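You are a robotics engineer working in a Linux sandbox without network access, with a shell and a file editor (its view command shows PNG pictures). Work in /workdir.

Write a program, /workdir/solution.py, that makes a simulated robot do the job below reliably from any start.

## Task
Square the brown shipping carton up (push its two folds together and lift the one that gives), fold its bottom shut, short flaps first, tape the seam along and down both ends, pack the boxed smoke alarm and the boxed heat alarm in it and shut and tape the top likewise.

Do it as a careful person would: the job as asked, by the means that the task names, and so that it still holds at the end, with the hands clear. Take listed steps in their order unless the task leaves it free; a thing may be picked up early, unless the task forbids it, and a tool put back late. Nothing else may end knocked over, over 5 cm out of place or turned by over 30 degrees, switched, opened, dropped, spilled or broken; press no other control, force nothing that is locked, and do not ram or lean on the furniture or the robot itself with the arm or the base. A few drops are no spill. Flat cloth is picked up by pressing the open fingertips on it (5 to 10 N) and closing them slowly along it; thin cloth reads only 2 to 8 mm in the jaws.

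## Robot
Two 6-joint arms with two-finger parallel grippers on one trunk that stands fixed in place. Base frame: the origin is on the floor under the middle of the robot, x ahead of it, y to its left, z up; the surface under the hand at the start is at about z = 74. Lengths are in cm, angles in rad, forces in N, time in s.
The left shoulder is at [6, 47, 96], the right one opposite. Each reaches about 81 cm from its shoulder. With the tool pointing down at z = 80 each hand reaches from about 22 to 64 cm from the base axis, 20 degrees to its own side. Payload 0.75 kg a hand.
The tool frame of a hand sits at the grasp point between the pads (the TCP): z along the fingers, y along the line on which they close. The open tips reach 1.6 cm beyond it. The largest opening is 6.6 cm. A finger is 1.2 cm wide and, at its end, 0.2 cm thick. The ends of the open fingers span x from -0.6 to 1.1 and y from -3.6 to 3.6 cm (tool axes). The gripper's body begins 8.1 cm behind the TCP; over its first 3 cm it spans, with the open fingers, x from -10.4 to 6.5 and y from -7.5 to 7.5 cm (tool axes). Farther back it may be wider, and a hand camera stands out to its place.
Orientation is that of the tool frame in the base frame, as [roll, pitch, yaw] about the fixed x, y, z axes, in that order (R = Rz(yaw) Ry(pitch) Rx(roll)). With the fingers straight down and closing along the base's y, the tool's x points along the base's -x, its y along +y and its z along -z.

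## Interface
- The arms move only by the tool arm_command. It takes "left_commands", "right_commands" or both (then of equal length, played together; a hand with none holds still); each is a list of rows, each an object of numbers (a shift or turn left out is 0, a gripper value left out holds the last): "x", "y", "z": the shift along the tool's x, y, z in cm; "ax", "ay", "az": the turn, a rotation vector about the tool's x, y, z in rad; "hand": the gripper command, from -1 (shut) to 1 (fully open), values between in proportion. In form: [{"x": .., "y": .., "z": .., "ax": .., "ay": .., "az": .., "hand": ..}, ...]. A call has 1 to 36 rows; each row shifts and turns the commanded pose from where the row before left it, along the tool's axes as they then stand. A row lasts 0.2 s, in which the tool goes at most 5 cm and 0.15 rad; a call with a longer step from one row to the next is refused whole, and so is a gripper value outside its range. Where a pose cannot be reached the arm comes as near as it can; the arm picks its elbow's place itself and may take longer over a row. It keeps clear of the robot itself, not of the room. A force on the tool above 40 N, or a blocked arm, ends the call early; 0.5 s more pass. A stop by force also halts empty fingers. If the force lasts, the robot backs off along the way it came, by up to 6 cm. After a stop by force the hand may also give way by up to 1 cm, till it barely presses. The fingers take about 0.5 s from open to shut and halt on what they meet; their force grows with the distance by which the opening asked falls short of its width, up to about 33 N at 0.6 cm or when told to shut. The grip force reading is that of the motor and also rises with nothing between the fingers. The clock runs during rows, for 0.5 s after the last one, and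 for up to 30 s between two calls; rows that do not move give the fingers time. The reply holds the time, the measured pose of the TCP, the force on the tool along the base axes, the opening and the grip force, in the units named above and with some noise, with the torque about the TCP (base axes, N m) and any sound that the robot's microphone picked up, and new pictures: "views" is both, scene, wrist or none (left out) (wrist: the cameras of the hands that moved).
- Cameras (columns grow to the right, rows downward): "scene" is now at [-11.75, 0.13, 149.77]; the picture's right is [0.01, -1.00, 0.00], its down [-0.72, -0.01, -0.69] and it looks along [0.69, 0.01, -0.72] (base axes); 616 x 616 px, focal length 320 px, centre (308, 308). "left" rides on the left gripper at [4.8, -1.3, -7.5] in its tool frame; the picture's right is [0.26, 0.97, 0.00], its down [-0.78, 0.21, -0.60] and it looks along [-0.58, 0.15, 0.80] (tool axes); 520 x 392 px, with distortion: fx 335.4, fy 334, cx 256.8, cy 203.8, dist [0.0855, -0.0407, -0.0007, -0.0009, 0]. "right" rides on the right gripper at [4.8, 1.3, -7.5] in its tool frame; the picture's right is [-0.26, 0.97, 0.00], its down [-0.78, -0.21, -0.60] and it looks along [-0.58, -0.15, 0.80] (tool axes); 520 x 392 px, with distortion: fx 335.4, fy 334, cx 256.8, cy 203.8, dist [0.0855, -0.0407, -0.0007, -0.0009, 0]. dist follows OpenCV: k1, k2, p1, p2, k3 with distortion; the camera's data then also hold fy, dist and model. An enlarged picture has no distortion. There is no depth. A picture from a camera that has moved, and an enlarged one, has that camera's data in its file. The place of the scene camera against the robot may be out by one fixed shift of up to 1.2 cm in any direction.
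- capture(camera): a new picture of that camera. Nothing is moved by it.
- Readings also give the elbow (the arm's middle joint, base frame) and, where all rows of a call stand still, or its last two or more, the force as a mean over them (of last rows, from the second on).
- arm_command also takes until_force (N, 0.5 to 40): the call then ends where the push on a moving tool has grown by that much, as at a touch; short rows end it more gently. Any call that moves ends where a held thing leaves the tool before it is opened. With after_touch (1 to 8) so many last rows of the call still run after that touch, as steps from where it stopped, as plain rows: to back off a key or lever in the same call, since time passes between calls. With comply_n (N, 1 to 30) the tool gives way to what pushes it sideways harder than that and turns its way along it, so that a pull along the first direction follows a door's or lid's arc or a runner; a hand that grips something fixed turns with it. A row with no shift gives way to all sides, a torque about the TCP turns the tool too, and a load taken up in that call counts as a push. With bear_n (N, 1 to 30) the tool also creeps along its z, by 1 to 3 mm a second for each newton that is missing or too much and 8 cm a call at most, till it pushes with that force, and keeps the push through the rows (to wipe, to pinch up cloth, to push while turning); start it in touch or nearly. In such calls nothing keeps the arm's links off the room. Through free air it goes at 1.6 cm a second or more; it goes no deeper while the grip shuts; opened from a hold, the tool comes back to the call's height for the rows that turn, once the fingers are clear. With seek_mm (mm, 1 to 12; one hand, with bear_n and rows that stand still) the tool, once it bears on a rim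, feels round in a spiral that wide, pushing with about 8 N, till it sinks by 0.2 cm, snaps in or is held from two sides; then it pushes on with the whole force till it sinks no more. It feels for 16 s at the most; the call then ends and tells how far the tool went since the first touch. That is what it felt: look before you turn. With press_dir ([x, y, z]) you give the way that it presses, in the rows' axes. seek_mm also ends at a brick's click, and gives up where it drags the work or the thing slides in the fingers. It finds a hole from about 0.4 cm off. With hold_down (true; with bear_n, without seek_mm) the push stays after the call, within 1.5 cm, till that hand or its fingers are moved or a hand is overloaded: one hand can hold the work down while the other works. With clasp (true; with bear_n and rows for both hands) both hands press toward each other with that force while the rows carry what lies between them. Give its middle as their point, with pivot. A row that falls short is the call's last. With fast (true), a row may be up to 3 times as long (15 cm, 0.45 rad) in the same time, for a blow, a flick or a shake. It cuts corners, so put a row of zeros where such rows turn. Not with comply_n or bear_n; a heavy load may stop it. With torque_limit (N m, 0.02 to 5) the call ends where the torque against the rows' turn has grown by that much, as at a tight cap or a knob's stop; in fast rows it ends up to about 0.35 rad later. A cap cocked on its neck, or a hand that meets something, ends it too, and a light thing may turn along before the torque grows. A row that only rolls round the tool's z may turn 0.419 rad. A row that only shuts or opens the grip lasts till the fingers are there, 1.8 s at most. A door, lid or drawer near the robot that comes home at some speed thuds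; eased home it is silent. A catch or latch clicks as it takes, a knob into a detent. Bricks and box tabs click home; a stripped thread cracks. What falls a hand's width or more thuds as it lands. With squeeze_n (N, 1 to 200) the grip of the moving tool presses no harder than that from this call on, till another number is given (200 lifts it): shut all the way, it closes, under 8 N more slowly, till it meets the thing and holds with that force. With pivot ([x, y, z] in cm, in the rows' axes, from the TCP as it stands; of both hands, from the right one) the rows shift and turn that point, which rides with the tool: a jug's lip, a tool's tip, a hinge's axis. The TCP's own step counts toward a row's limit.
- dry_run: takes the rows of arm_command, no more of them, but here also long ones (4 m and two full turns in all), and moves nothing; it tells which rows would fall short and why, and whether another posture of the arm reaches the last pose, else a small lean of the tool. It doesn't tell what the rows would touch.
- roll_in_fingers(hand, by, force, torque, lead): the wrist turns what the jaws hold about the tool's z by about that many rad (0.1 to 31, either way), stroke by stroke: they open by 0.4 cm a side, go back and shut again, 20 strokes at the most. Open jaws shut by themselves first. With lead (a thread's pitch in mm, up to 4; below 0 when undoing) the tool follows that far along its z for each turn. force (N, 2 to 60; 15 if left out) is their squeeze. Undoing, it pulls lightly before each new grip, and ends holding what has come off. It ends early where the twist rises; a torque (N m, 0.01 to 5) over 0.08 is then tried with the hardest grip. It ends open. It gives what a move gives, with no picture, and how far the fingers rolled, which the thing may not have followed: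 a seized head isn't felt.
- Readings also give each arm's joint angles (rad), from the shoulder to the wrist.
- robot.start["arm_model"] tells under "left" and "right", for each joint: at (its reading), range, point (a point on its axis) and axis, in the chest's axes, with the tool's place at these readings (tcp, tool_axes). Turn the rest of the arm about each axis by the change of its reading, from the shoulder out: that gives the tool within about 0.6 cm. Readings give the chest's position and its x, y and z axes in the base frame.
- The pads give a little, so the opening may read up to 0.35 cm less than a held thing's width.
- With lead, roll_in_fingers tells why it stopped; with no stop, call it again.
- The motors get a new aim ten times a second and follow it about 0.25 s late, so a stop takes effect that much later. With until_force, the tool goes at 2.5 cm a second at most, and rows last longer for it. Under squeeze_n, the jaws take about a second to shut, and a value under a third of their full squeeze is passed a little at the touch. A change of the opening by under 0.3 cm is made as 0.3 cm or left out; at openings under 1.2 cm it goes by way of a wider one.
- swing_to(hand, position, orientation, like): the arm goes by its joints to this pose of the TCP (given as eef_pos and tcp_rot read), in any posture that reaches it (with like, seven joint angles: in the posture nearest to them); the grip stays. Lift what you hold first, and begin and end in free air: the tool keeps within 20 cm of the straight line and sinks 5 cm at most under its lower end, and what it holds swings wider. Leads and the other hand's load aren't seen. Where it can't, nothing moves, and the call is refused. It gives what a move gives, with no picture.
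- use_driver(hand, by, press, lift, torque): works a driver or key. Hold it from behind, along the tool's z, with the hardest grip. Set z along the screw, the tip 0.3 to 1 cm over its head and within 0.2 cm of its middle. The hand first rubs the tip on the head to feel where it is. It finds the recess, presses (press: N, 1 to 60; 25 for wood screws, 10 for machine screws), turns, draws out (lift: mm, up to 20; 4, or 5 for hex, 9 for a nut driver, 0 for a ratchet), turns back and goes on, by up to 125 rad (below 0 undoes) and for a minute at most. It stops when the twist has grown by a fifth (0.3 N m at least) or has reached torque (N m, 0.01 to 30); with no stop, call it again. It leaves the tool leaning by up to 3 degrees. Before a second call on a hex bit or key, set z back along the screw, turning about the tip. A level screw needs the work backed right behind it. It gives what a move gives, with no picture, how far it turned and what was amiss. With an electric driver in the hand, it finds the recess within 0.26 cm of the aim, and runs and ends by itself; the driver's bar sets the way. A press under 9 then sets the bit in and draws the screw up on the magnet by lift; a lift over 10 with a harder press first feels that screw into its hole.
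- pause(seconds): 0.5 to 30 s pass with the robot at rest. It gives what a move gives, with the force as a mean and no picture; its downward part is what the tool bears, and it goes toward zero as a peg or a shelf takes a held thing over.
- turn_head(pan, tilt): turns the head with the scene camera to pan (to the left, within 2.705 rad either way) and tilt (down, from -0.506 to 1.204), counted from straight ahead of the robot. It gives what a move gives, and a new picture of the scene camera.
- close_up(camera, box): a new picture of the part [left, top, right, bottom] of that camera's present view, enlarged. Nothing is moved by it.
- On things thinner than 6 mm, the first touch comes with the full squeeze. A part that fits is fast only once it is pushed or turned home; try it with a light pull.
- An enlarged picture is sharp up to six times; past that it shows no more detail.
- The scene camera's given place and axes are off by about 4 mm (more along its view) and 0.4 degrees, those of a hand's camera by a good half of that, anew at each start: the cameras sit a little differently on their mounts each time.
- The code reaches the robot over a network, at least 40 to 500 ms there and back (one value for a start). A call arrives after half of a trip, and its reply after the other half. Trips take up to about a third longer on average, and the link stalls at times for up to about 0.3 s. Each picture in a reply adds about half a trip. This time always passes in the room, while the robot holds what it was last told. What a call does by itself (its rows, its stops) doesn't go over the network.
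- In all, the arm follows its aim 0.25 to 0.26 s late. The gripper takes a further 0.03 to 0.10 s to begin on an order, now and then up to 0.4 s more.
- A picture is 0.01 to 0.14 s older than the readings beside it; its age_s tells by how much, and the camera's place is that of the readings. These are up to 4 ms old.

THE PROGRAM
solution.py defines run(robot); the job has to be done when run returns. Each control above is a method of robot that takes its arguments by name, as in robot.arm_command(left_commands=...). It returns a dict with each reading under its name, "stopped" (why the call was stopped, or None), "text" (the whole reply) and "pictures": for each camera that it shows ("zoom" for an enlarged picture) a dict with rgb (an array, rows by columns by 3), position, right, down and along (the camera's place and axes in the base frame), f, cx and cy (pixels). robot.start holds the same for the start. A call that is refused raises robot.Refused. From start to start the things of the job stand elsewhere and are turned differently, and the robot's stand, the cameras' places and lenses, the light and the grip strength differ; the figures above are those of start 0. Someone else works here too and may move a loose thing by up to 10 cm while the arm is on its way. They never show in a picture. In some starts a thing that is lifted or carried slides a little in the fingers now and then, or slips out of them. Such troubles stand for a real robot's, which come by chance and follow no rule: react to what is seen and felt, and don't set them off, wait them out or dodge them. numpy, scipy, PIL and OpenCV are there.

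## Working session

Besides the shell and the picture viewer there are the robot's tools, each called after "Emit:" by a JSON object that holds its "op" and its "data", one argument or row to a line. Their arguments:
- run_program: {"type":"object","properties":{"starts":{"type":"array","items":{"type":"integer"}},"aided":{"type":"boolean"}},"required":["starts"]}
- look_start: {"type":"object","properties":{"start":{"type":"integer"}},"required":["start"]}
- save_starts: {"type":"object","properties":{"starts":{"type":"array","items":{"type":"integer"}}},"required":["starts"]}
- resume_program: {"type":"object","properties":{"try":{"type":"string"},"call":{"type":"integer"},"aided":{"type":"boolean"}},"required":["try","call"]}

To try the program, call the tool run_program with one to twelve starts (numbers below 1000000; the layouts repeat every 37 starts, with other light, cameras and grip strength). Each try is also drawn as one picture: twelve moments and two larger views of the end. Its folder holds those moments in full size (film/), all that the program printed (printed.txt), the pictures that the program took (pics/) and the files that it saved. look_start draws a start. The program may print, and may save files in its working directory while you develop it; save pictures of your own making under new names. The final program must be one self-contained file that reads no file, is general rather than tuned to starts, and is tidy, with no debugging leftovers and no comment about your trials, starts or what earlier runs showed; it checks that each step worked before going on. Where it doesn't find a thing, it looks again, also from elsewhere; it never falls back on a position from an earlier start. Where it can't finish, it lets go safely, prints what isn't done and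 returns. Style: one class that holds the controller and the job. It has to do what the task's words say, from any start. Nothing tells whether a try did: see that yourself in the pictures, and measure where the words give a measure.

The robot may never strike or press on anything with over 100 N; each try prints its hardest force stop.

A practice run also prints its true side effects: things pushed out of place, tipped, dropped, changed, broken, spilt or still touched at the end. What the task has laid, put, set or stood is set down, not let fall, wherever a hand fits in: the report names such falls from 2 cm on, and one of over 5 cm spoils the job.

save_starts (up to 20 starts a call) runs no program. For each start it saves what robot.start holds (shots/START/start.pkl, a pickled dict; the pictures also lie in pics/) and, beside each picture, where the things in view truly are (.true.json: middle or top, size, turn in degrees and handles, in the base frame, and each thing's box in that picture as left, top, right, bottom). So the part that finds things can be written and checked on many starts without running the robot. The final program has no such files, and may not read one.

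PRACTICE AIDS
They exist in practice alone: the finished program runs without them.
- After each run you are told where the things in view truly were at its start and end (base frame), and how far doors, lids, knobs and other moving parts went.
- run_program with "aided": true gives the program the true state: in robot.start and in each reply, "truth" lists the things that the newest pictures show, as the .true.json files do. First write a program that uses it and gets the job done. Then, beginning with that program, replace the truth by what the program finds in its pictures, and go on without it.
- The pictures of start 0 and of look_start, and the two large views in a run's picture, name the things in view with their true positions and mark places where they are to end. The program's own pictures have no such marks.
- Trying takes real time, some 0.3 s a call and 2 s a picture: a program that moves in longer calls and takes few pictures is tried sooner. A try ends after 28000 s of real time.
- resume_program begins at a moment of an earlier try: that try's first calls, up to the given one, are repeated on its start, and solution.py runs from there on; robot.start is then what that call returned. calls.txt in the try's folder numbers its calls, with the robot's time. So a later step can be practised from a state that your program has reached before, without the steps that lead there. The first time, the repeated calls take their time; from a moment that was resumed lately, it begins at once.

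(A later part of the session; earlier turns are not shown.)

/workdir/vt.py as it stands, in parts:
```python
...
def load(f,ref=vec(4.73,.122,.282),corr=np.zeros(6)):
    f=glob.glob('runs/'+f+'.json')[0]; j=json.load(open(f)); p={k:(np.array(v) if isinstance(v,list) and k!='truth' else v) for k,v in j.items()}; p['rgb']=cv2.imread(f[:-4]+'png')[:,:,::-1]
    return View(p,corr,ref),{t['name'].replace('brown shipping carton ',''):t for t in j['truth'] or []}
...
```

View /workdir/runs/116_start25/film.png

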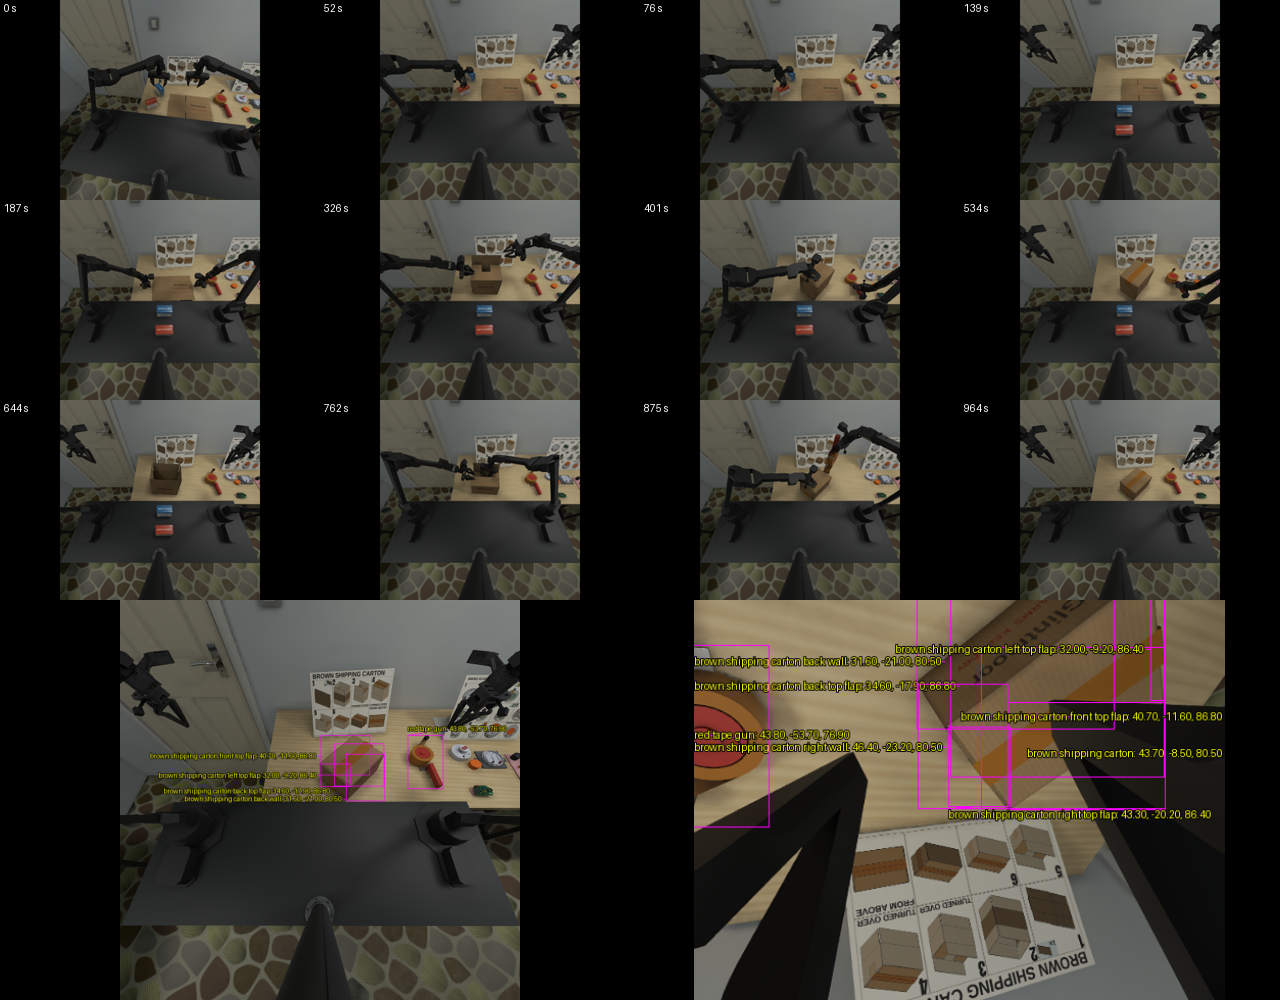

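```bash
cd /workdir; grep -l dustcap shots/*/*.true.json shots/*/pics/*.true.json 2>/dev/null | head; python3 - <<'E'
import json,glob,collections
c=collections.defaultdict(list)
for f in glob.glob('shots/*/**/*.true.json',recursive=True)+glob.glob('runs/11[0-6]*/g*.json'):
    d=json.load(open(f)); d=d.get('truth',d.get('things',[])) if isinstance(d,dict) else d
    for t in d:
        if 'carton' not in t['name'] and 'alarm' not in t['name'] and 'gun' not in t['name']: c[t['name']].append((f,t.get('centre'),t.get('size')))
for k,v in c.items(): print(k,len(v),v[:3])
E
sed -n 20,60p runs/116_start25/log.txt | cut -c1-170; ls runs/116_start25 | head -50 | tr '\n' ' '
```

```text
orange dust cap 102 [('runs/116_start28/g020_tip.json', [38.5, -70.5, 75.0], [5.4, 5.4, 2.1]), ('runs/116_start28/g006_tip.json', [38.5, -70.5, 75.0], [5.4, 5.4, 2.1]), ('runs/116_start28/g090_still.json', [38.5, -70.5, 75.0], [5.4, 5.4, 2.1])]
small circuit board 64 [('runs/116_start28/g006_tip.json', [27.5, -72.9, 76.1], [8.2, 5.5, 1.5]), ('runs/116_start28/g024_tip.json', [27.5, -72.9, 76.1], [8.2, 5.5, 1.5]), ('runs/116_start28/g022_tip.json', [27.5, -72.9, 76.1], [8.2, 5.5, 1.5])]
pink board rest 24 [('runs/116_start30/g412_still.json', [27.5, -83.0, 74.7], [10.0, 4.0, 1.4]), ('runs/116_start36/g022_tip.json', [32.5, -78.0, 74.7], [10.0, 4.0, 1.4]), ('runs/116_start33/g437_still.json', [27.5, -78.0, 74.7], [10.0, 4.0, 1.4])]
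pink parts holder 1 [('runs/116_start25/g277_still.json', [39.0, -106.5, 74.7], [12.4, 23.6, 1.5])]
24 tip left [ 26.23  21.97 101.96] [-0.86 -0.49] 0.95  
24 tip right [ 26.11 -38.16 102.16] [ 1.11 -0.86] 0.96  
25 calibrated 20 [ 0.52 -0.45 -0.69  0.32  0.41  0.27] [ 0.75  0.   -0.09 -0.81  1.25  0.  ] [ 0.31  0.02 -0.25  0.26 -0.86 -0.  ] 0.06  
27 seen tape gun (42.9 -53.5 74.0|5) 0.93  ERR 0.45 0.32 0.4
== 27 t=42 1 setting the boxes aside
29 seen smoke alarm (30.5 15.0 74.0|120) 0.74  ERR 0.05 0.14 -1.6
31 seen heat alarm (48.9 10.2 74.0|39) 0.49  ERR -0.06 0.36 -0.8
34 still (30.5 15.0 74.0|120) (30.5 15.1 74.0|120) 35.25 35.36 0.46  
  TEXT 37 stopped in row 5 (left hand): the held thing left the tool; the commanded pose is now the measured one
38 retry park_boxes a thing slipped out of the fingers  |  [34.3 -9.8 74.9] [ 33.5 -30.3  75.2] wall 2 B 0 - 0 0 T 0 - 0 0
46 fallen smoke alarm (39.0 18.8 74.0|114) -0.18 0.75  
50 seen smoke alarm (30.5 15.4 74.0|119) 0.76  ERR 0.01 0.16 -1.6
52 seen heat alarm (49.0 10.2 74.0|40) 0.49  ERR -0.02 0.39 -0.3
58 still (30.5 15.4 74.0|119) (30.6 15.4 74.0|119) 34.77 34.86 0.46  
72 seen smoke alarm (-5.9 -2.7 83.3|91) 0.86  ERR 0.25 0.02 0.4
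74 seen heat alarm (49.0 10.2 74.0|40) 0.51  ERR -0.03 0.38 -0.2
80 still (49.0 10.2 74.0|40) (49.0 10.2 74.0|40) 41.97 42.20 0.44  
93 seen smoke alarm (-6.0 -2.7 83.3|91) 0.84  ERR 0.25 0.02 0.3
95 seen heat alarm (7.2 -3.1 83.3|90) 0.63  ERR 0.16 0.13 0.4
== 95 t=138 2 squaring the carton up
97 seen tape gun (42.8 -53.5 74.0|6) 0.93  ERR 0.43 0.30 0.7
99 seen carton (34.6 -21.8 74.0|-1) 0.82 -1.25  ERR 0.78 0.02 1.0 |  wall - B - - - 0 T - - - 0
105 still (34.6 -21.8 74.0|-1) (34.9 -21.7 74.0|-3) 639.68 642.05 0.60  
107 q down [75.85 -0.14  0.92  6.7 ] [76.   -0.    1.81  4.1 ]  
108 q down [75.83  0.04  3.13  7.9 ] [75.89  0.09  5.44  7.2 ]  
109 q down [75.89  0.29  0.96  5.3 ] [75.88  0.08  4.91  7.1 ]  
110 q down [75.86  0.46  2.62  9.5 ] [75.87  0.07  4.07  7.6 ]  
115 seen carton (37.7 -12.4 74.0|2) 0.95 -4.45  ERR 0.36 0.14 0.9 |  wall - B - - - 0 T - - - -
120 still (37.7 -12.4 74.0|2) (37.8 -12.3 74.0|2) 995.34 995.71 0.95  
121 q down [75.06  0.23 -0.22  5.4 ] [74.9   0.07  2.34  4.3 ]  
122 q down [74.71  0.08 -1.11  4.6 ] [74.75  0.13  2.94  3.6 ]  
123 q down [74.61  0.18  1.24  4.8 ] [74.51  0.09  1.65  5.6 ]  
124 q down [74.57  0.34  3.94  9.7 ] [74.49  0.27  7.37 11.2 ]  
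125 q down [74.57  0.54  7.37 12.8 ] [74.49  0.27  7.89 11.2 ]  
126 q approach 0.13  
127 q approach -0.01  
129 q pushed 0.85 0.22 0.86 1.01  
131 swung [  0.53 -32.97  14.58]  
134 seen carton (38.0 -11.2 74.0|2) 0.93 9.93  ERR 0.54 0.16 1.0 |  [37.2  0.8 76.3] [ 37.5 -19.5  78.1] wall 12 B 0 0 0 0 T 0 - 0 0
137 bend 60 [ 0.22 -0.    0.26] [ 0.16 -0.3   0.82]  
139 bend 85 [0.01 0.23 0.05] [0.19 0.09 1.22]  
calls.txt cp_000_0_getting_ready.b64 cp_027_1_setting_the_boxes_aside.b64 cp_095_2_squaring_the_carton_up.b64 cp_149_3_standing_the_carton_bottom_up.b64 cp_162_4_folding_the_bottom_shut.b64 cp_195_5_taping_the_bottom.b64 cp_298_6_turning_the_carton_over.b64 cp_320_7_packing_the_alarms.b64 cp_387_8_folding_the_top_shut.b64 cp_419_9_taping_the_top.b64 cp_501_100_end.b64 film film.png g006_tip.json g006_tip.png g008_tip.json g008_tip.png g010_tip.json g010_tip.png g012_tip.json g012_tip.png g014_tip.json g014_tip.png g016_tip.json g016_tip.png g018_tip.json g018_tip.png g020_tip.json g020_tip.png g022_tip.json g022_tip.png g024_tip.json g024_tip.png g027_tape_gun.json g027_tape_gun.png g029_smoke_alarm.json g029_smoke_alarm.png g031_heat_alarm.json g031_heat_alarm.png g034_still.json g034_still.png g038_retry.json g038_retry.png g050_smoke_alarm.json g050_smoke_alarm.png g052_heat_alarm.json g052_heat_alarm.png g058_still.json g058_still.png 
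```

```bash
cd /workdir && awk '$1>=236 && $1<=300 || /HEARD|TEXT/' runs/116_start25/log.txt | grep -v '^[0-9]* roll' | cut -c1-170; sed -n 255,300p runs/116_start25/calls.txt | cut -c1-120; python3 - <<'E'
import json,glob
for f in sorted(glob.glob('runs/116_start25/g*.json')):
    d=json.load(open(f))
    s=[(t['name'][:8],t['centre'],t.get('yaw'),t.get('tilt')) for t in d['truth'] if 'dust' in t['name'] or 'gun' in t['name']]
    if s and 'tip' not in f: print(f[-26:],s)
E
```

```text
  TEXT 37 stopped in row 5 (left hand): the held thing left the tool; the commanded pose is now the measured one
241 on top  
251 far edge  
  HEARD 262 heard: thud
  TEXT 262 stopped in row 5 (right hand): the held thing left the tool; the commanded pose is now the measured one
263 retry tape a thing slipped out of the fingers thud | (37.8 -14.5 88.9|50) wall - B - 90 90 90 T - - 1 -
269 seen carton (38.5 -14.4 94.8|52) 0.91 44.80  ERR 0.61 0.05 1.3 | (37.9 -14.4 88.9|50) wall 90 B 90 90 90 90 T - - 1 -
270 taped 1.00  
272 seen tape gun (45.8 -64.8 74.0|52) 0.96  
277 still (45.8 -64.8 74.0|52) (45.8 -64.8 74.0|52) 181.60 182.13 0.96  
288 q down [76.06  0.07 -1.08  5.7 ]  
289 q down [75.86  0.07  0.06  5.5 ]  
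290 q down [75.61  0.03 -3.88  5.7 ]  
291 q down [75.53  0.14  1.52  8.1 ]  
292 q down [75.51  0.32  6.04 12.3 ]  
298 seen tape gun (43.2 -53.7 74.0|5) 0.93  ERR 0.43 0.34 0.7
299 seen carton (38.4 -14.4 94.8|52) 0.90 43.50  ERR 0.59 0.10 1.3 | (37.9 -14.4 88.9|50) wall 90 B 90 90 90 90 T - - 1 -
255 465.8 s arm_command
256 469.6 s arm_command
257 471.6 s arm_command
258 475.7 s arm_command
259 477.6 s arm_command
260 485.5 s arm_command
261 488.1 s arm_command
262 490.4 s arm_command
263 490.6 s close_up
264 491.8 s arm_command
265 493.1 s arm_command
266 495.4 s arm_command
267 503.4 s arm_command
268 505.7 s arm_command
269 505.9 s close_up
270 506.3 s close_up
271 506.6 s capture
272 508.0 s close_up
273 514.5 s arm_command
274 516.2 s arm_command
275 517.2 s arm_command
276 518.2 s arm_command
277 518.4 s close_up
278 520.8 s arm_command
279 521.7 s arm_command
280 523.1 s arm_command
281 525.1 s arm_command
282 527.4 s arm_command
283 530.6 s arm_command
284 533.1 s arm_command
285 534.1 s arm_command
286 535.0 s arm_command
287 536.7 s arm_command
288 537.8 s arm_command
289 538.9 s arm_command
290 540.1 s arm_command
291 541.2 s arm_command
292 542.3 s arm_command
293 543.6 s arm_command
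294 546.3 s arm_command
295 554.2 s arm_command
296 555.4 s arm_command
297 555.6 s capture
298 556.9 s close_up
299 557.3 s close_up
300 561.6 s arm_command
start25/g027_tape_gun.json [('red tape', [42.4, -53.8, 76.9], 5.0, 0)]
rt25/g029_smoke_alarm.json [('red tape', [42.4, -53.8, 76.9], 5.0, 0)]
art25/g031_heat_alarm.json [('red tape', [42.4, -53.8, 76.9], 5.0, 0)]
16_start25/g034_still.json [('red tape', [42.4, -53.8, 76.9], 5.0, 0)]
16_start25/g038_retry.json [('red tape', [42.4, -53.8, 76.9], 5.0, 0)]
rt25/g050_smoke_alarm.json [('red tape', [42.4, -53.8, 76.9], 5.0, 0)]
art25/g052_heat_alarm.json [('red tape', [42.4, -53.8, 76.9], 5.0, 0)]
16_start25/g058_still.json [('red tape', [42.4, -53.8, 76.9], 5.0, 0)]
rt25/g072_smoke_alarm.json [('red tape', [42.4, -53.8, 76.9], 5.0, 0)]
art25/g074_heat_alarm.json [('red tape', [42.4, -53.8, 76.9], 5.0, 0)]
16_start25/g080_still.json [('red tape', [42.4, -53.8, 76.9], 5.0, 0)]
rt25/g093_smoke_alarm.json [('red tape', [42.4, -53.8, 76.9], 5.0, 0)]
art25/g095_heat_alarm.json [('red tape', [42.4, -53.8, 76.9], 5.0, 0)]
start25/g097_tape_gun.json [('red tape', [42.4, -53.8, 76.9], 5.0, 0)]
6_start25/g099_carton.json [('red tape', [42.4, -53.8, 76.9], 5.0, 0)]
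16_start25/g105_still.json [('red tape', [42.4, -53.8, 76.9], 5.0, 0), ('orange d', [38.5, -75.5, 75.0], -90.0, 0)]
6_start25/g115_carton.json [('red tape', [42.4, -53.8, 76.9], 5.0, 0)]
16_start25/g120_still.json [('red tape', [42.4, -53.8, 76.9], 5.0, 0), ('orange d', [38.5, -75.5, 75.0], -90.0, 0)]
6_start25/g134_carton.json [('red tape', [42.4, -53.8, 76.9], 5.0, 0), ('orange d', [38.5, -75.5, 75.0], -90.0, 0)]
6_start25/g149_carton.json [('red tape', [42.4, -53.8, 76.9], 5.0, 0)]
6_start25/g151_carton.json [('red tape', [42.4, -53.8, 76.9], 5.0, 0)]
16_start25/g157_still.json [('red tape', [42.4, -53.8, 76.9], 5.0, 0)]
6_start25/g163_carton.json [('red tape', [42.4, -53.8, 76.9], 5.0, 0)]
6_start25/g195_carton.json [('red tape', [42.4, -53.8, 76.9], 5.0, 0)]
6_start25/g196_carton.json [('red tape', [42.4, -53.8, 76.9], 5.0, 0)]
6_start25/g205_carton.json [('red tape', [42.4, -53.8, 76.9], 5.0, 0)]
16_start25/g208_still.json [('red tape', [42.4, -53.8, 76.9], 5.0, 0)]
6_start25/g210_carton.json [('red tape', [42.4, -53.8, 76.9], 5.0, 0)]
start25/g212_tape_gun.json [('red tape', [42.4, -53.8, 76.9], 5.0, 0)]
16_start25/g219_still.json [('red tape', [42.4, -53.8, 76.9], 5.0, 0), ('orange d', [38.5, -75.5, 75.0], -90.0, 0)]
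16_start25/g263_retry.json [('red tape', [45.2, -65.0, 76.9], 50.0, 0), ('orange d', [43.3, -80.6, 75.0], -100.0, 0)]
16_start25/g277_still.json [('red tape', [45.2, -65.0, 76.9], 50.0, 0), ('orange d', [43.3, -80.6, 75.0], -100.0, 0)]
start25/g298_tape_gun.json [('red tape', [42.8, -54.0, 76.9], 4.0, 0)]
6_start25/g299_carton.json [('red tape', [42.8, -54.0, 76.9], 4.0, 0)]
16_start25/g302_still.json [('red tape', [42.8, -54.0, 76.9], 4.0, 0)]
6_start25/g308_carton.json [('red tape', [42.8, -54.0, 76.9], 4.0, 0)]
16_start25/g314_still.json [('red tape', [42.8, -54.0, 76.9], 4.0, 0)]
6_start25/g321_carton.json [('red tape', [42.8, -54.0, 76.9], 4.0, 0)]
16_start25/g326_still.json [('red tape', [42.8, -54.0, 76.9], 4.0, 0)]
rt25/g334_smoke_alarm.json [('red tape', [42.8, -54.0, 76.9], 4.0, 0)]
art25/g336_heat_alarm.json [('red tape', [42.8, -54.0, 76.9], 4.0, 0)]
6_start25/g337_carton.json [('red tape', [42.8, -54.0, 76.9], 4.0, 0)]
art25/g340_heat_alarm.json [('red tape', [42.8, -54.0, 76.9], 4.0, 0)]
6_start25/g362_carton.json [('red tape', [42.8, -54.0, 76.9], 4.0, 0)]
6_start25/g364_carton.json [('red tape', [42.8, -54.0, 76.9], 4.0, 0)]
rt25/g367_smoke_alarm.json [('red tape', [42.8, -54.0, 76.9], 4.0, 0)]
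6_start25/g386_carton.json [('red tape', [42.8, -54.0, 76.9], 4.0, 0)]
6_start25/g388_carton.json [('red tape', [42.8, -54.0, 76.9], 4.0, 0)]
16_start25/g393_still.json [('red tape', [42.8, -54.0, 76.9], 4.0, 0)]
6_start25/g419_carton.json [('red tape', [42.8, -54.0, 76.9], 4.0, 0)]
6_start25/g420_carton.json [('red tape', [42.8, -54.0, 76.9], 4.0, 0)]
16_start25/g423_still.json [('red tape', [42.8, -54.0, 76.9], 4.0, 0)]
6_start25/g429_carton.json [('red tape', [42.8, -54.0, 76.9], 4.0, 0)]
16_start25/g432_still.json [('red tape', [42.8, -54.0, 76.9], 4.0, 0)]
6_start25/g434_carton.json [('red tape', [42.8, -54.0, 76.9], 4.0, 0)]
start25/g436_tape_gun.json [('red tape', [42.8, -54.0, 76.9], 4.0, 0)]
16_start25/g443_still.json [('red tape', [42.8, -54.0, 76.9], 4.0, 0), ('orange d', [43.3, -80.6, 75.0], -100.0, 0)]
6_start25/g498_carton.json [('red tape', [43.8, -53.7, 76.9], 4.0, 0)]
start25/g501_tape_gun.json [('red tape', [43.8, -53.7, 76.9], 4.0, 0)]
/116_start25/g502_end.json [('red tape', [43.8, -53.7, 76.9], 4.0, 0)]
```

```bash
cd /workdir && awk '/== .* 7 pack/{p=1} /== .* 8 fold/{p=0} p' runs/116_start32/log.txt | cut -c1-190; echo; awk '/== .* 7 pack/{p=1} /== .* 8 fold/{p=0} p' runs/116_start36/log.txt | cut -c1-190; cat v9.py | head -40
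```

```text
== 277 t=599 7 packing the alarms
278 seen carton (38.6 -4.9 86.4|2) 0.92 2.44  ERR 0.05 -0.06 -0.5 | (38.5 -4.8 80.5|3) wall - B - - - - T 0 -0 0 1
282 still (38.6 -4.9 86.4|2) (38.5 -5.1 86.4|2) 627.60 629.40 0.87  
284 pinched [0.28, 0.25]  
288 spread  
290 seen smoke alarm (-6.1 -3.1 83.3|89) 0.76  ERR -0.04 0.35 -0.8
292 seen heat alarm (7.1 -2.9 83.3|93) 0.65  ERR 0.01 0.26 -0.3
293 seen carton (38.5 -4.5 86.4|4) 0.89 -0.93  ERR 0.09 -0.03 -0.3 | (38.4 -4.4 80.5|5) wall - B - - - - T 0 -0 -5 -1
294 packed heat alarm 0  
296 seen heat alarm (7.1 -2.9 83.3|93) 0.65  ERR 0.01 0.27 -0.3
300 still (7.1 -2.9 83.3|93) (7.1 -2.9 83.3|93) 34.72 34.73 0.44  
  TEXT 301 stopped in row 6 (right hand): the force on the tool passed its limit at 40 N (the readings are from after the
302 retry pack_box stopped in row 6 (right hand): the force on the tool passed its limit at 40 N (the readings are from after the stop); the commanded pose is now the measured one  | (38.5 -
307 seen carton (38.5 -4.5 86.4|4) 0.89 -0.94  ERR 0.08 -0.02 -0.6 | (38.4 -4.4 80.5|5) wall - B - - - - T 0 -0 -5 -1
308 packed heat alarm 0  
312 fallen heat alarm (6.7 -3.6 83.3|272) -0.19 0.65  
316 seen heat alarm (7.1 -2.9 83.3|93) 0.64  ERR -0.01 0.26 -0.5
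320 still (7.1 -2.9 83.3|93) (7.1 -2.9 83.3|92) 34.76 34.77 0.44  
325 still (38.5 -4.5 86.4|4) (38.5 -4.4 86.4|4) 521.61 521.64 0.71  
327 over [38.17  1.22 95.6 ]  
335 seen carton (38.6 -4.4 86.4|4) 0.78 2.24  ERR -0.00 -0.09 -0.8 | (38.6 -4.3 80.5|5) wall - B - - - - T 0 -0 - -1
336 packed heat alarm 21  
337 seen carton (38.6 -4.4 86.4|4) 0.77 2.10  ERR 0.01 -0.05 -0.5 | (38.6 -4.3 80.5|5) wall - B - - - - T 0 -0 - -1
338 packed smoke alarm 0  
340 seen smoke alarm (-6.1 -3.1 83.3|89) 0.79  ERR -0.04 0.35 -0.9
345 still (-6.1 -3.1 83.3|89) (-6.2 -3.2 83.3|89) 12.20 12.27 0.15  
350 still (38.6 -4.4 86.4|4) (38.6 -4.4 86.4|4) 546.96 547.07 0.76  
353 over [38.79 -8.36 95.54]  
360 seen carton (38.6 -4.4 86.4|4) 0.78 2.85  ERR 0.03 -0.04 -0.4 | (38.6 -4.3 80.5|5) wall - B - - - - T 0 -0 - -1
361 packed smoke alarm 0  
362 retry pack_box the smoke alarm is not in the carton  | (38.6 -4.3 80.5|5) wall - B - - - - T 0 -0 - -1
363 seen carton (38.6 -4.4 86.4|4) 0.78 2.28  ERR 0.03 -0.04 -0.4 | (38.6 -4.3 80.5|5) wall - B - - - - T 0 -0 - -1
364 packed smoke alarm 0  
366 seen smoke alarm (-6.0 -3.2 83.3|89) 0.78  ERR 0.03 0.42 -1.4
370 still (-6.0 -3.2 83.3|89) (-6.0 -3.2 83.3|89) 12.82 12.91 0.15  
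373 retry pack_box the right hand missed what it was to take  | (38.6 -4.3 80.5|5) wall - B - - - - T 0 - - -1
378 seen carton (38.6 -4.4 86.4|4) 0.77 1.66  ERR 0.02 -0.04 -0.4 | (38.6 -4.3 80.5|5) wall - B - - - - T 0 -0 - -1
379 packed smoke alarm 0  
383 fallen smoke alarm (5.8 -14.8 83.3|172) 0.23 0.78  
387 seen smoke alarm (-5.8 -3.2 83.3|89) 0.78  ERR -0.04 0.35 -1.2
391 still (-5.8 -3.2 83.3|89) (-5.9 -3.2 83.3|89) 12.75 12.82 0.15  
396 still (38.6 -4.4 86.4|4) (38.6 -4.4 86.4|4) 543.26 543.33 0.75  
399 over [38.84 -8.4  95.58]  
406 seen carton (38.6 -4.4 86.4|4) 0.78 3.27  ERR 0.01 -0.04 -0.4 | (38.6 -4.3 80.5|5) wall - B - - - - T 0 -0 -5 -1
407 packed smoke alarm 0  
408 retry pack_box the smoke alarm is not in the carton  | (38.6 -4.3 80.5|5) wall - B - - - - T 0 -0 -5 -1
409 seen carton (38.6 -4.4 86.4|4) 0.78 1.77  ERR -0.00 -0.05 -0.6 | (38.6 -4.3 80.5|5) wall - B - - - - T 0 -0 -5 -1
410 packed smoke alarm 0  
412 seen smoke alarm (-5.8 -3.2 83.3|88) 0.77  ERR -0.00 0.37 -1.2
416 still (-5.8 -3.2 83.3|88) (-5.8 -3.3 83.3|88) 12.25 12.29 0.15  
421 still (38.6 -4.4 86.4|4) (38.6 -4.4 86.4|4) 456.88 456.89 0.63  
424 over [38.91 -8.45 95.56]  
432 seen carton (38.6 -4.4 86.4|4) 0.76 -0.24  ERR 0.02 -0.04 -0.4 | (38.6 -4.3 80.5|5) wall - B - - - - T 0 -0 - -1
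433 packed smoke alarm 22  

== 276 t=555 7 packing the alarms
277 seen carton (38.7 -5.1 86.4|-2) 0.93 2.84  ERR 0.63 0.11 -0.7 | (38.0 -5.2 80.5|-2) wall - B - - - - T 0 -0 0 1
282 still (38.7 -5.1 86.4|-2) (38.6 -5.2 86.4|-2) 640.16 641.03 0.89  
284 pinched [0.27, 0.27]  
288 spread  
290 seen smoke alarm (-5.7 -2.9 83.3|90) 0.87  ERR 0.43 0.03 0.0
292 seen heat alarm (7.2 -1.1 83.3|90) 0.45  ERR 0.41 1.65 -0.0
293 seen carton (39.0 -4.9 86.4|-1) 0.93 1.43  ERR 0.65 0.14 -0.4 | (38.3 -5.0 80.5|-1) wall - B - - - - T 0 -0 -1 -1
294 packed heat alarm 0  
296 seen heat alarm (7.2 -0.9 83.3|90) 0.45  ERR 0.43 1.86 0.2
301 still (7.2 -0.9 83.3|90) (7.2 2.4 83.3|90) 16.50 17.52 0.21  
306 still (39.0 -4.9 86.4|-1) (38.9 -4.7 86.4|-0) 558.79 559.97 0.77  
310 over [39.11  0.83 95.61]  
318 seen carton (39.0 -5.0 86.4|-1) 0.80 1.56  ERR 0.65 0.02 -0.3 | (38.3 -5.0 80.5|-1) wall - B - - - - T 0 -0 -1 -1
319 packed heat alarm 29  
320 seen carton (39.0 -5.0 86.4|-1) 0.80 1.33  ERR 0.63 0.03 -0.5 | (38.3 -5.0 80.5|-1) wall - B - - - - T 0 -0 -1 -1
321 packed smoke alarm 0  
323 seen smoke alarm (-5.7 -2.9 83.3|90) 0.90  ERR 0.42 0.04 0.1
327 still (-5.7 -2.9 83.3|90) (-5.7 -2.9 83.3|90) 11.20 11.36 0.13  
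332 still (39.0 -5.0 86.4|-1) (39.0 -4.7 86.4|-0) 498.30 499.54 0.69  
335 over [38.94 -9.04 95.61]  
  TEXT 337 stopped in row 1 (right hand): the force on the tool passed its limit at 46 N (the readings are from after the
338 retry pack_box stopped in row 1 (right hand): the force on the tool passed its limit at 46 N (the readings are from after the stop); the commanded pose is now the measured one  | (38.5 -
356 seen carton (31.6 -3.7 86.4|0) 0.73 18.04  ERR 3.56 -0.35 0.1 | (28.0 -3.3 80.5|0) wall 90 B - - - - T 0 -1 -1 -1
358 seen carton (31.6 -3.7 86.4|0) 0.73 18.09  ERR 3.57 -0.40 0.1 | (28.0 -3.3 80.5|0) wall 90 B - - - - T 0 -1 -1 -1
363 still (31.6 -3.7 86.4|0) (31.6 -3.7 86.4|0) 456.73 456.88 0.71  
364 clasped  
368 seen carton (35.0 -5.3 86.4|-1) 0.79 0.66  ERR 0.66 -0.13 -0.6 | (34.3 -5.2 80.5|0) wall - B - - - - T 0 -1 -1 -1
369 packed smoke alarm 0  
371 seen smoke alarm (-5.8 -1.9 83.3|95) 0.90  ERR 0.39 0.06 -0.0
376 still (-5.8 -1.9 83.3|95) (-5.8 -2.0 83.3|95) 12.53 12.61 0.15  
381 still (35.0 -5.3 86.4|-1) (35.0 -5.1 86.4|-0) 468.32 470.86 0.65  
384 over [34.94 -9.28 95.61]  
  TEXT 389 stopped in row 3 (right hand): the force on the tool passed its limit at 44 N (the readings are from after the
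390 retry pack_box stopped in row 3 (right hand): the force on the tool passed its limit at 44 N (the readings are from after the stop); the commanded pose is now the measured one  | (34.3 -
408 seen carton (34.9 -5.1 86.4|1) 0.80 0.54  ERR 0.55 -0.19 0.2 | (34.3 -4.9 80.5|1) wall - B - - - - T 0 -1 -1 -1
409 packed smoke alarm 0  
411 seen smoke alarm (-6.4 4.5 83.3|97) 0.92  ERR 0.43 0.07 0.3
417 still (-6.4 4.5 83.3|97) (-6.3 4.4 83.3|97) 9.27 9.34 0.11  
429 seen smoke alarm (-6.0 -2.8 83.3|91) 0.90  ERR 0.49 0.05 -0.4
434 still (-6.0 -2.8 83.3|91) (-6.0 -2.8 83.3|90) 10.77 10.88 0.13  
439 still (34.9 -5.1 86.4|1) (34.9 -4.9 86.4|2) 471.66 473.13 0.66  
441 over [34.93 -9.05 95.66]  
448 seen carton (34.9 -5.1 86.4|1) 0.74 0.61  ERR 0.56 -0.21 0.1 | (34.3 -4.9 80.5|1) wall - B - - - - T 0 -1 -1 -1
449 packed smoke alarm 34  
exec(open('vt.py').read().split("if __name__")[0])
def loadg(f):
    f=glob.glob('runs/'+f+'.json')[0]; j=json.load(open(f)); p={k:(np.array(v) if isinstance(v,list) and k not in('truth','tool') else v) for k,v in j.items()}; p['rgb']=cv2.imread(f[:-4]+'png')[:,:,::-1]
    return View(p,p['corr'],p['tint']),{t['name'].replace('brown shipping carton ',''):t for t in j['truth'] or []},j
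ims=[]
for i in range(4):
    v,T,j=loadg('078*/g*show%d'%i); pose=Aim(*map(np.array,j['tool']))
    g,share=v.fit_grasp(gun_shape,pose,GUN_GRASP._replace(rot=ry(-GUN_SAG)@GUN_GRASP.rot))
    F=Frame.held(pose,g); t=T['red tape gun']
    print(g.pos,np.degrees(rotvec(g.rot@GUN_GRASP.rot.T)),share,'centre err',F.origin+F.rot@GUN_MIDDLE-t['centre'],'tilt',np.degrees(np.arccos(F.rot[2,2])),t['tilt'],'roller',g.rot.T@(GUN_ROLLER-g.pos))
    ims.append(draw(v,gun_shape,F))
sheet(ims,4,420)
```

```bash
cd /workdir && cat > vs.py <<'E'
import sys,glob,cv2,numpy as np
# vs.py cols size pattern... -> m.png
cols,size=int(sys.argv[1]),int(sys.argv[2]); ims=[]
for p in sys.argv[3:]:
    for f in sorted(glob.glob('runs/'+p+'*.png')):
        im=cv2.resize(cv2.imread(f),(size,size),interpolation=cv2.INTER_AREA); im=(255*(im/255.)**0.7).astype(np.uint8)
        cv2.putText(im,f.split('/')[-1][:-4],(3,14),0,0.45,(0,255,255),1); ims.append(im)
while len(ims)%cols: ims.append(ims[0]*0)
cv2.imwrite('m.png',np.vstack([np.hstack(ims[i:i+cols]) for i in range(0,len(ims),cols)]))
E
python3 vs.py 4 380 116_start32/g300 116_start32/g320 116_start32/g345 116_start32/g350 116_start32/g370 116_start32/g391 116_start32/g416 116_start32/g421; sed -n '297,303p;341,354p' runs/116_start32/calls.txt | tr '\n' ';'; grep calibrated runs/116_*/log.txt | cut -c10-170
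```

```text
297 631.7 s arm_command;298 632.8 s arm_command;299 633.9 s arm_command;300 634.3 s close_up;301 637.1 s arm_command;302 637.4 s close_up;303 639.0 s arm_command;341 702.2 s arm_command;342 703.3 s arm_command;343 704.3 s arm_command;344 705.4 s arm_command;345 705.7 s close_up;346 708.1 s arm_command;347 714.4 s arm_command;348 716.7 s arm_command;349 720.8 s arm_command;350 721.2 s close_up;351 724.0 s arm_command;352 725.0 s arm_command;353 726.1 s arm_command;354 729.1 s arm_command;start25/log.txt:25 calibrated 20 [ 0.52 -0.45 -0.69  0.32  0.41  0.27] [ 0.75  0.   -0.09 -0.81  1.25  0.  ] [ 0.31  0.02 -0.25  0.26 -0.86 -0.  ] 0.06  
start26/log.txt:25 calibrated 19 [ 0.15 -0.65 -0.28  0.14 -0.02 -0.06] [ 0.18  0.06 -0.19 -0.96  0.91 -0.  ] [ 0.53  0.13 -0.02 -1.26  0.6   0.  ] 0.05  
start27/log.txt:25 calibrated 20 [ 1.15 -0.12 -0.58  0.15 -0.14 -0.8 ] [ 0.08  0.03  0.12 -2.23 -3.08 -0.  ] [-0.32 -0.1  -0.14 -0.65 -0.11  0.  ] 0.05  
start28/log.txt:25 calibrated 20 [-0.22  0.93 -0.03 -0.02  0.3  -0.16] [-1.47  0.19 -0.2   3.68  0.02 -0.  ] [ 0.02 -0.   -0.15  0.63 -0.07  0.  ] 0.05  
start29/log.txt:25 calibrated 20 [-0.07  0.06 -0.77  0.05  0.42 -0.13] [ 0.45  0.04  0.05 -0.14 -0.91 -0.  ] [-0.25 -0.05 -0.2   1.52 -1.33  0.  ] 0.05  
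start30/log.txt:25 calibrated 20 [-0.89  0.08 -0.6   0.23  0.29  0.43] [0.25 0.14 0.19 0.59 1.36 0.  ] [ 0.44  0.16 -0.35  0.29  0.44 -0.  ] 0.05  
start31/log.txt:25 calibrated 19 [-0.26  0.21 -0.95  0.19 -0.22 -0.88] [-0.8  -0.06  0.31  0.31 -0.43  0.  ] [-0.46 -0.13  0.51 -1.22  2.98 -0.  ] 0.07  
start32/log.txt:25 calibrated 20 [-0.1  -0.07 -0.59  0.11 -0.17 -0.67] [-1.56  0.14 -0.14  2.2  -1.71 -0.  ] [-0.9  -0.18 -0.41  1.56  2.11  0.  ] 0.06  
start33/log.txt:25 calibrated 20 [ 0.79 -0.1  -0.55  0.22  0.04  0.02] [ 0.1   0.17  0.4  -0.08 -0.82 -0.  ] [-1.84 -0.12 -0.15  5.63 -0.06 -0.  ] 0.07  
start34/log.txt:25 calibrated 19 [ 1.01  0.05 -0.95 -0.02  0.01 -0.88] [-0.84  0.15  0.25  1.49 -0.93  0.  ] [-0.85 -0.15 -0.07  2.32  1.68 -0.  ] 0.06  
start35/log.txt:25 calibrated 19 [-0.24 -0.    0.23  0.14 -0.24 -0.2 ] [-1.24  0.16 -0.15  2.4  -3.   -0.  ] [ 1.2   0.17 -0.35 -3.31 -0.96  0.  ] 0.06  
start36/log.txt:25 calibrated 19 [ 1.02  0.21 -0.19 -0.04  0.32  0.04] [ 0.09  0.1  -0.09  0.44 -0.4   0.  ] [ 0.69  0.17 -0.21 -1.27 -1.42 -0.  ] 0.06  
```

View /workdir/m.png

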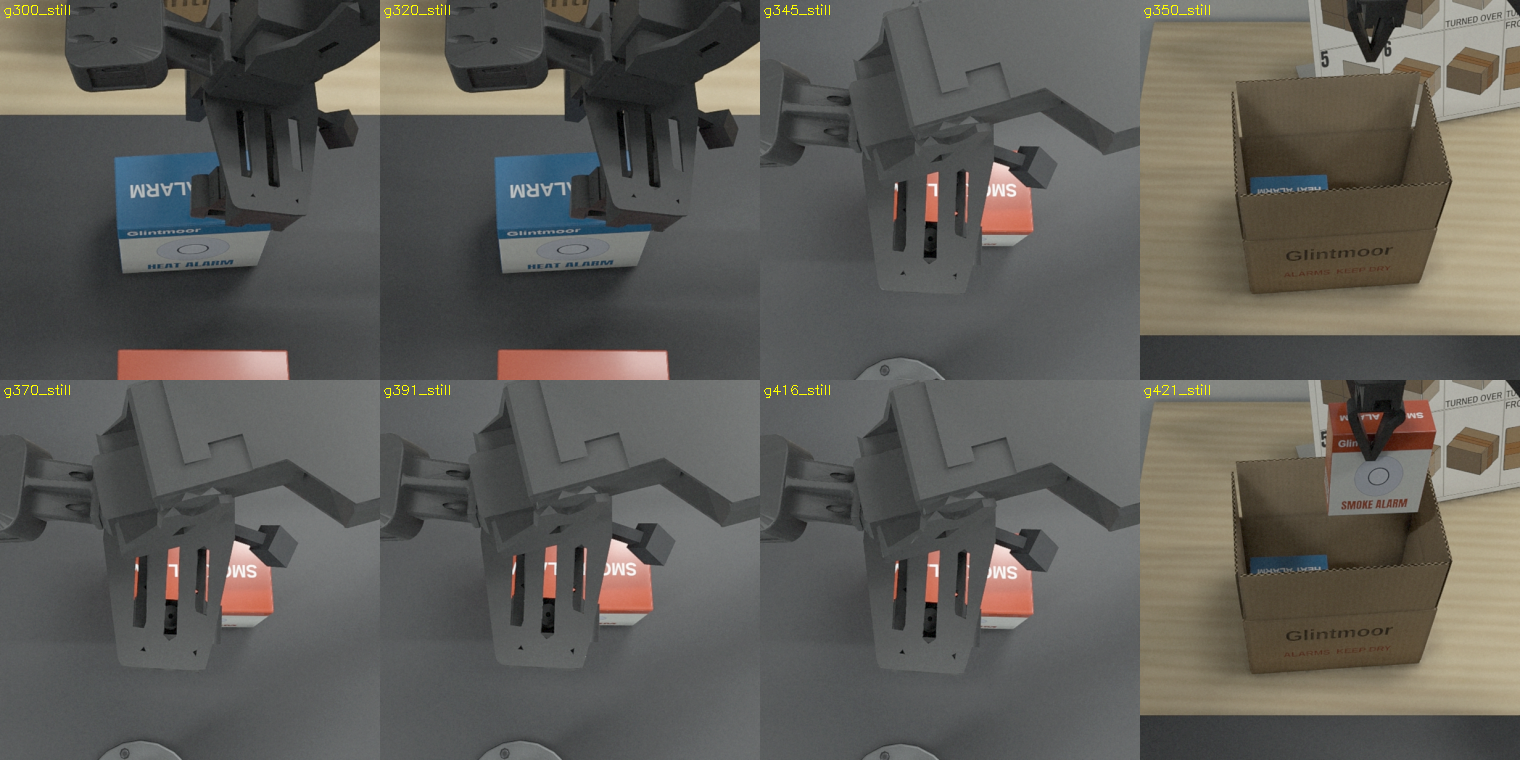

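```bash
cd /workdir && python3 vs.py 4 380 116_start36/g292 116_start36/g301 116_start36/g332 116_start36/g338 116_start36/g356 116_start36/g381 116_start36/g390 116_start36/g448; sed -n '333,356p' runs/116_start36/calls.txt | tr '\n' ';'; cat vt.py | head -30
```

```text
333 640.5 s arm_command;334 641.5 s arm_command;335 642.5 s arm_command;336 645.4 s arm_command;337 646.6 s arm_command;338 646.9 s close_up;339 648.5 s arm_command;340 649.6 s arm_command;341 650.9 s arm_command;342 652.1 s arm_command;343 653.4 s arm_command;344 657.3 s arm_command;345 660.7 s arm_command;346 661.6 s arm_command;347 662.6 s arm_command;348 663.6 s arm_command;349 664.9 s arm_command;350 666.4 s arm_command;351 668.0 s arm_command;352 669.1 s arm_command;353 670.4 s arm_command;354 672.2 s arm_command;355 678.7 s arm_command;356 678.9 s close_up;# offline vision test on old snapshots
import json,glob,sys,time
exec(''.join(open(f).read() for f in sorted(glob.glob('src/[ab]_*.py'))))
np.set_printoptions(precision=2,suppress=True,linewidth=170)
exec(open('src/z_dev.py').read().split('def true_carton')[1].join(['def true_carton','']).split('def run')[0])
def load(f,ref=vec(4.73,.122,.282),corr=np.zeros(6)):
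    f=glob.glob('runs/'+f+'.json')[0]; j=json.load(open(f)); p={k:(np.array(v) if isinstance(v,list) and k!='truth' else v) for k,v in j.items()}; p['rgb']=cv2.imread(f[:-4]+'png')[:,:,::-1]
    return View(p,corr,ref),{t['name'].replace('brown shipping carton ',''):t for t in j['truth'] or []}
def draw(v,shape,place,*form):
    im=(255*(v.picture['rgb'][:,:,::-1]/255.)**.7).astype(np.uint8).copy()
    for c,S in shape(place.local(v.position),*form).items():
        for s in S: cv2.polylines(im,[cv2.convexHull((16*(v.pixels(place.origin+s@place.rot.T)-.5)).astype(np.int32))],True,(0,255,0),1,cv2.LINE_AA,4)
    return im
def sheet(ims,cols=3,S=420):
    ims=[cv2.resize(i,(S,S),interpolation=cv2.INTER_AREA) for i in ims]
    while len(ims)%cols: ims.append(ims[0]*0)
    cv2.imwrite('m.png',np.vstack([np.hstack(ims[i:i+cols]) for i in range(0,len(ims),cols)]))
if __name__=='__main__':
    ims=[]
    def rep(n,v,shape,g,*form):
        t=time.time(); r=v.fit(shape,Place(g.origin+vec(1.5,-2,0),g.yaw+6),*form); print(n,r[0].origin-g.origin,round(r[0].yaw-g.yaw,1),np.array(r[1:]),'%.2fs'%(time.time()-t)); ims.append(draw(v,shape,*r[:-1]))
    for f in('057*/g051_flat','057*/g067_flat'):
        v,T=load(f); t=T['inside']; p=Place(vec(*t['top'][:2],TABLE),t['yaw']+90); rep(f,v,flat_shape,Place(p.at(5.7,-8.5,0),p.yaw))
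    for f in('057*/g090_tube','057*/g102_tube'):
        v,T=load(f); t=T['inside']; p=Place(vec(*t['top'][:2],TABLE),t['yaw']+90); a=T['left wall']['now'] if 'left wall' in T else 180-T['back wall']['now']; print(a); rep(f,v,tube_shape,Place(p.at(5.7,12,0),p.yaw),a+7)
    for f,e,sh,y in(('060*/g115_bottom_open','bottom',0,0),('060*/g153_bottom_shut','bottom',1,0),('060*/g160_bottom_shut','bottom',1,50),('062*/g386_end','top',1,50),('062*/g289_top_open','top',0,0)):
        v,T=load(f); p=true_carton(T,Place(vec(38,-8,90),y)); rep(f,v,carton_shape(HINGES[e],sh),Place(np.r_[p.origin[:2],HINGES[e]],p.yaw))
    v,T=load('060*/g169_gun'); t=T['red tape gun']; rep('gun',v,gun_shape,Place(vec(*t['centre'][:2],TABLE),t['yaw']))
    for f in glob.glob('runs/061*/g*box.json'):
        v,T=load(f[5:-5])
```

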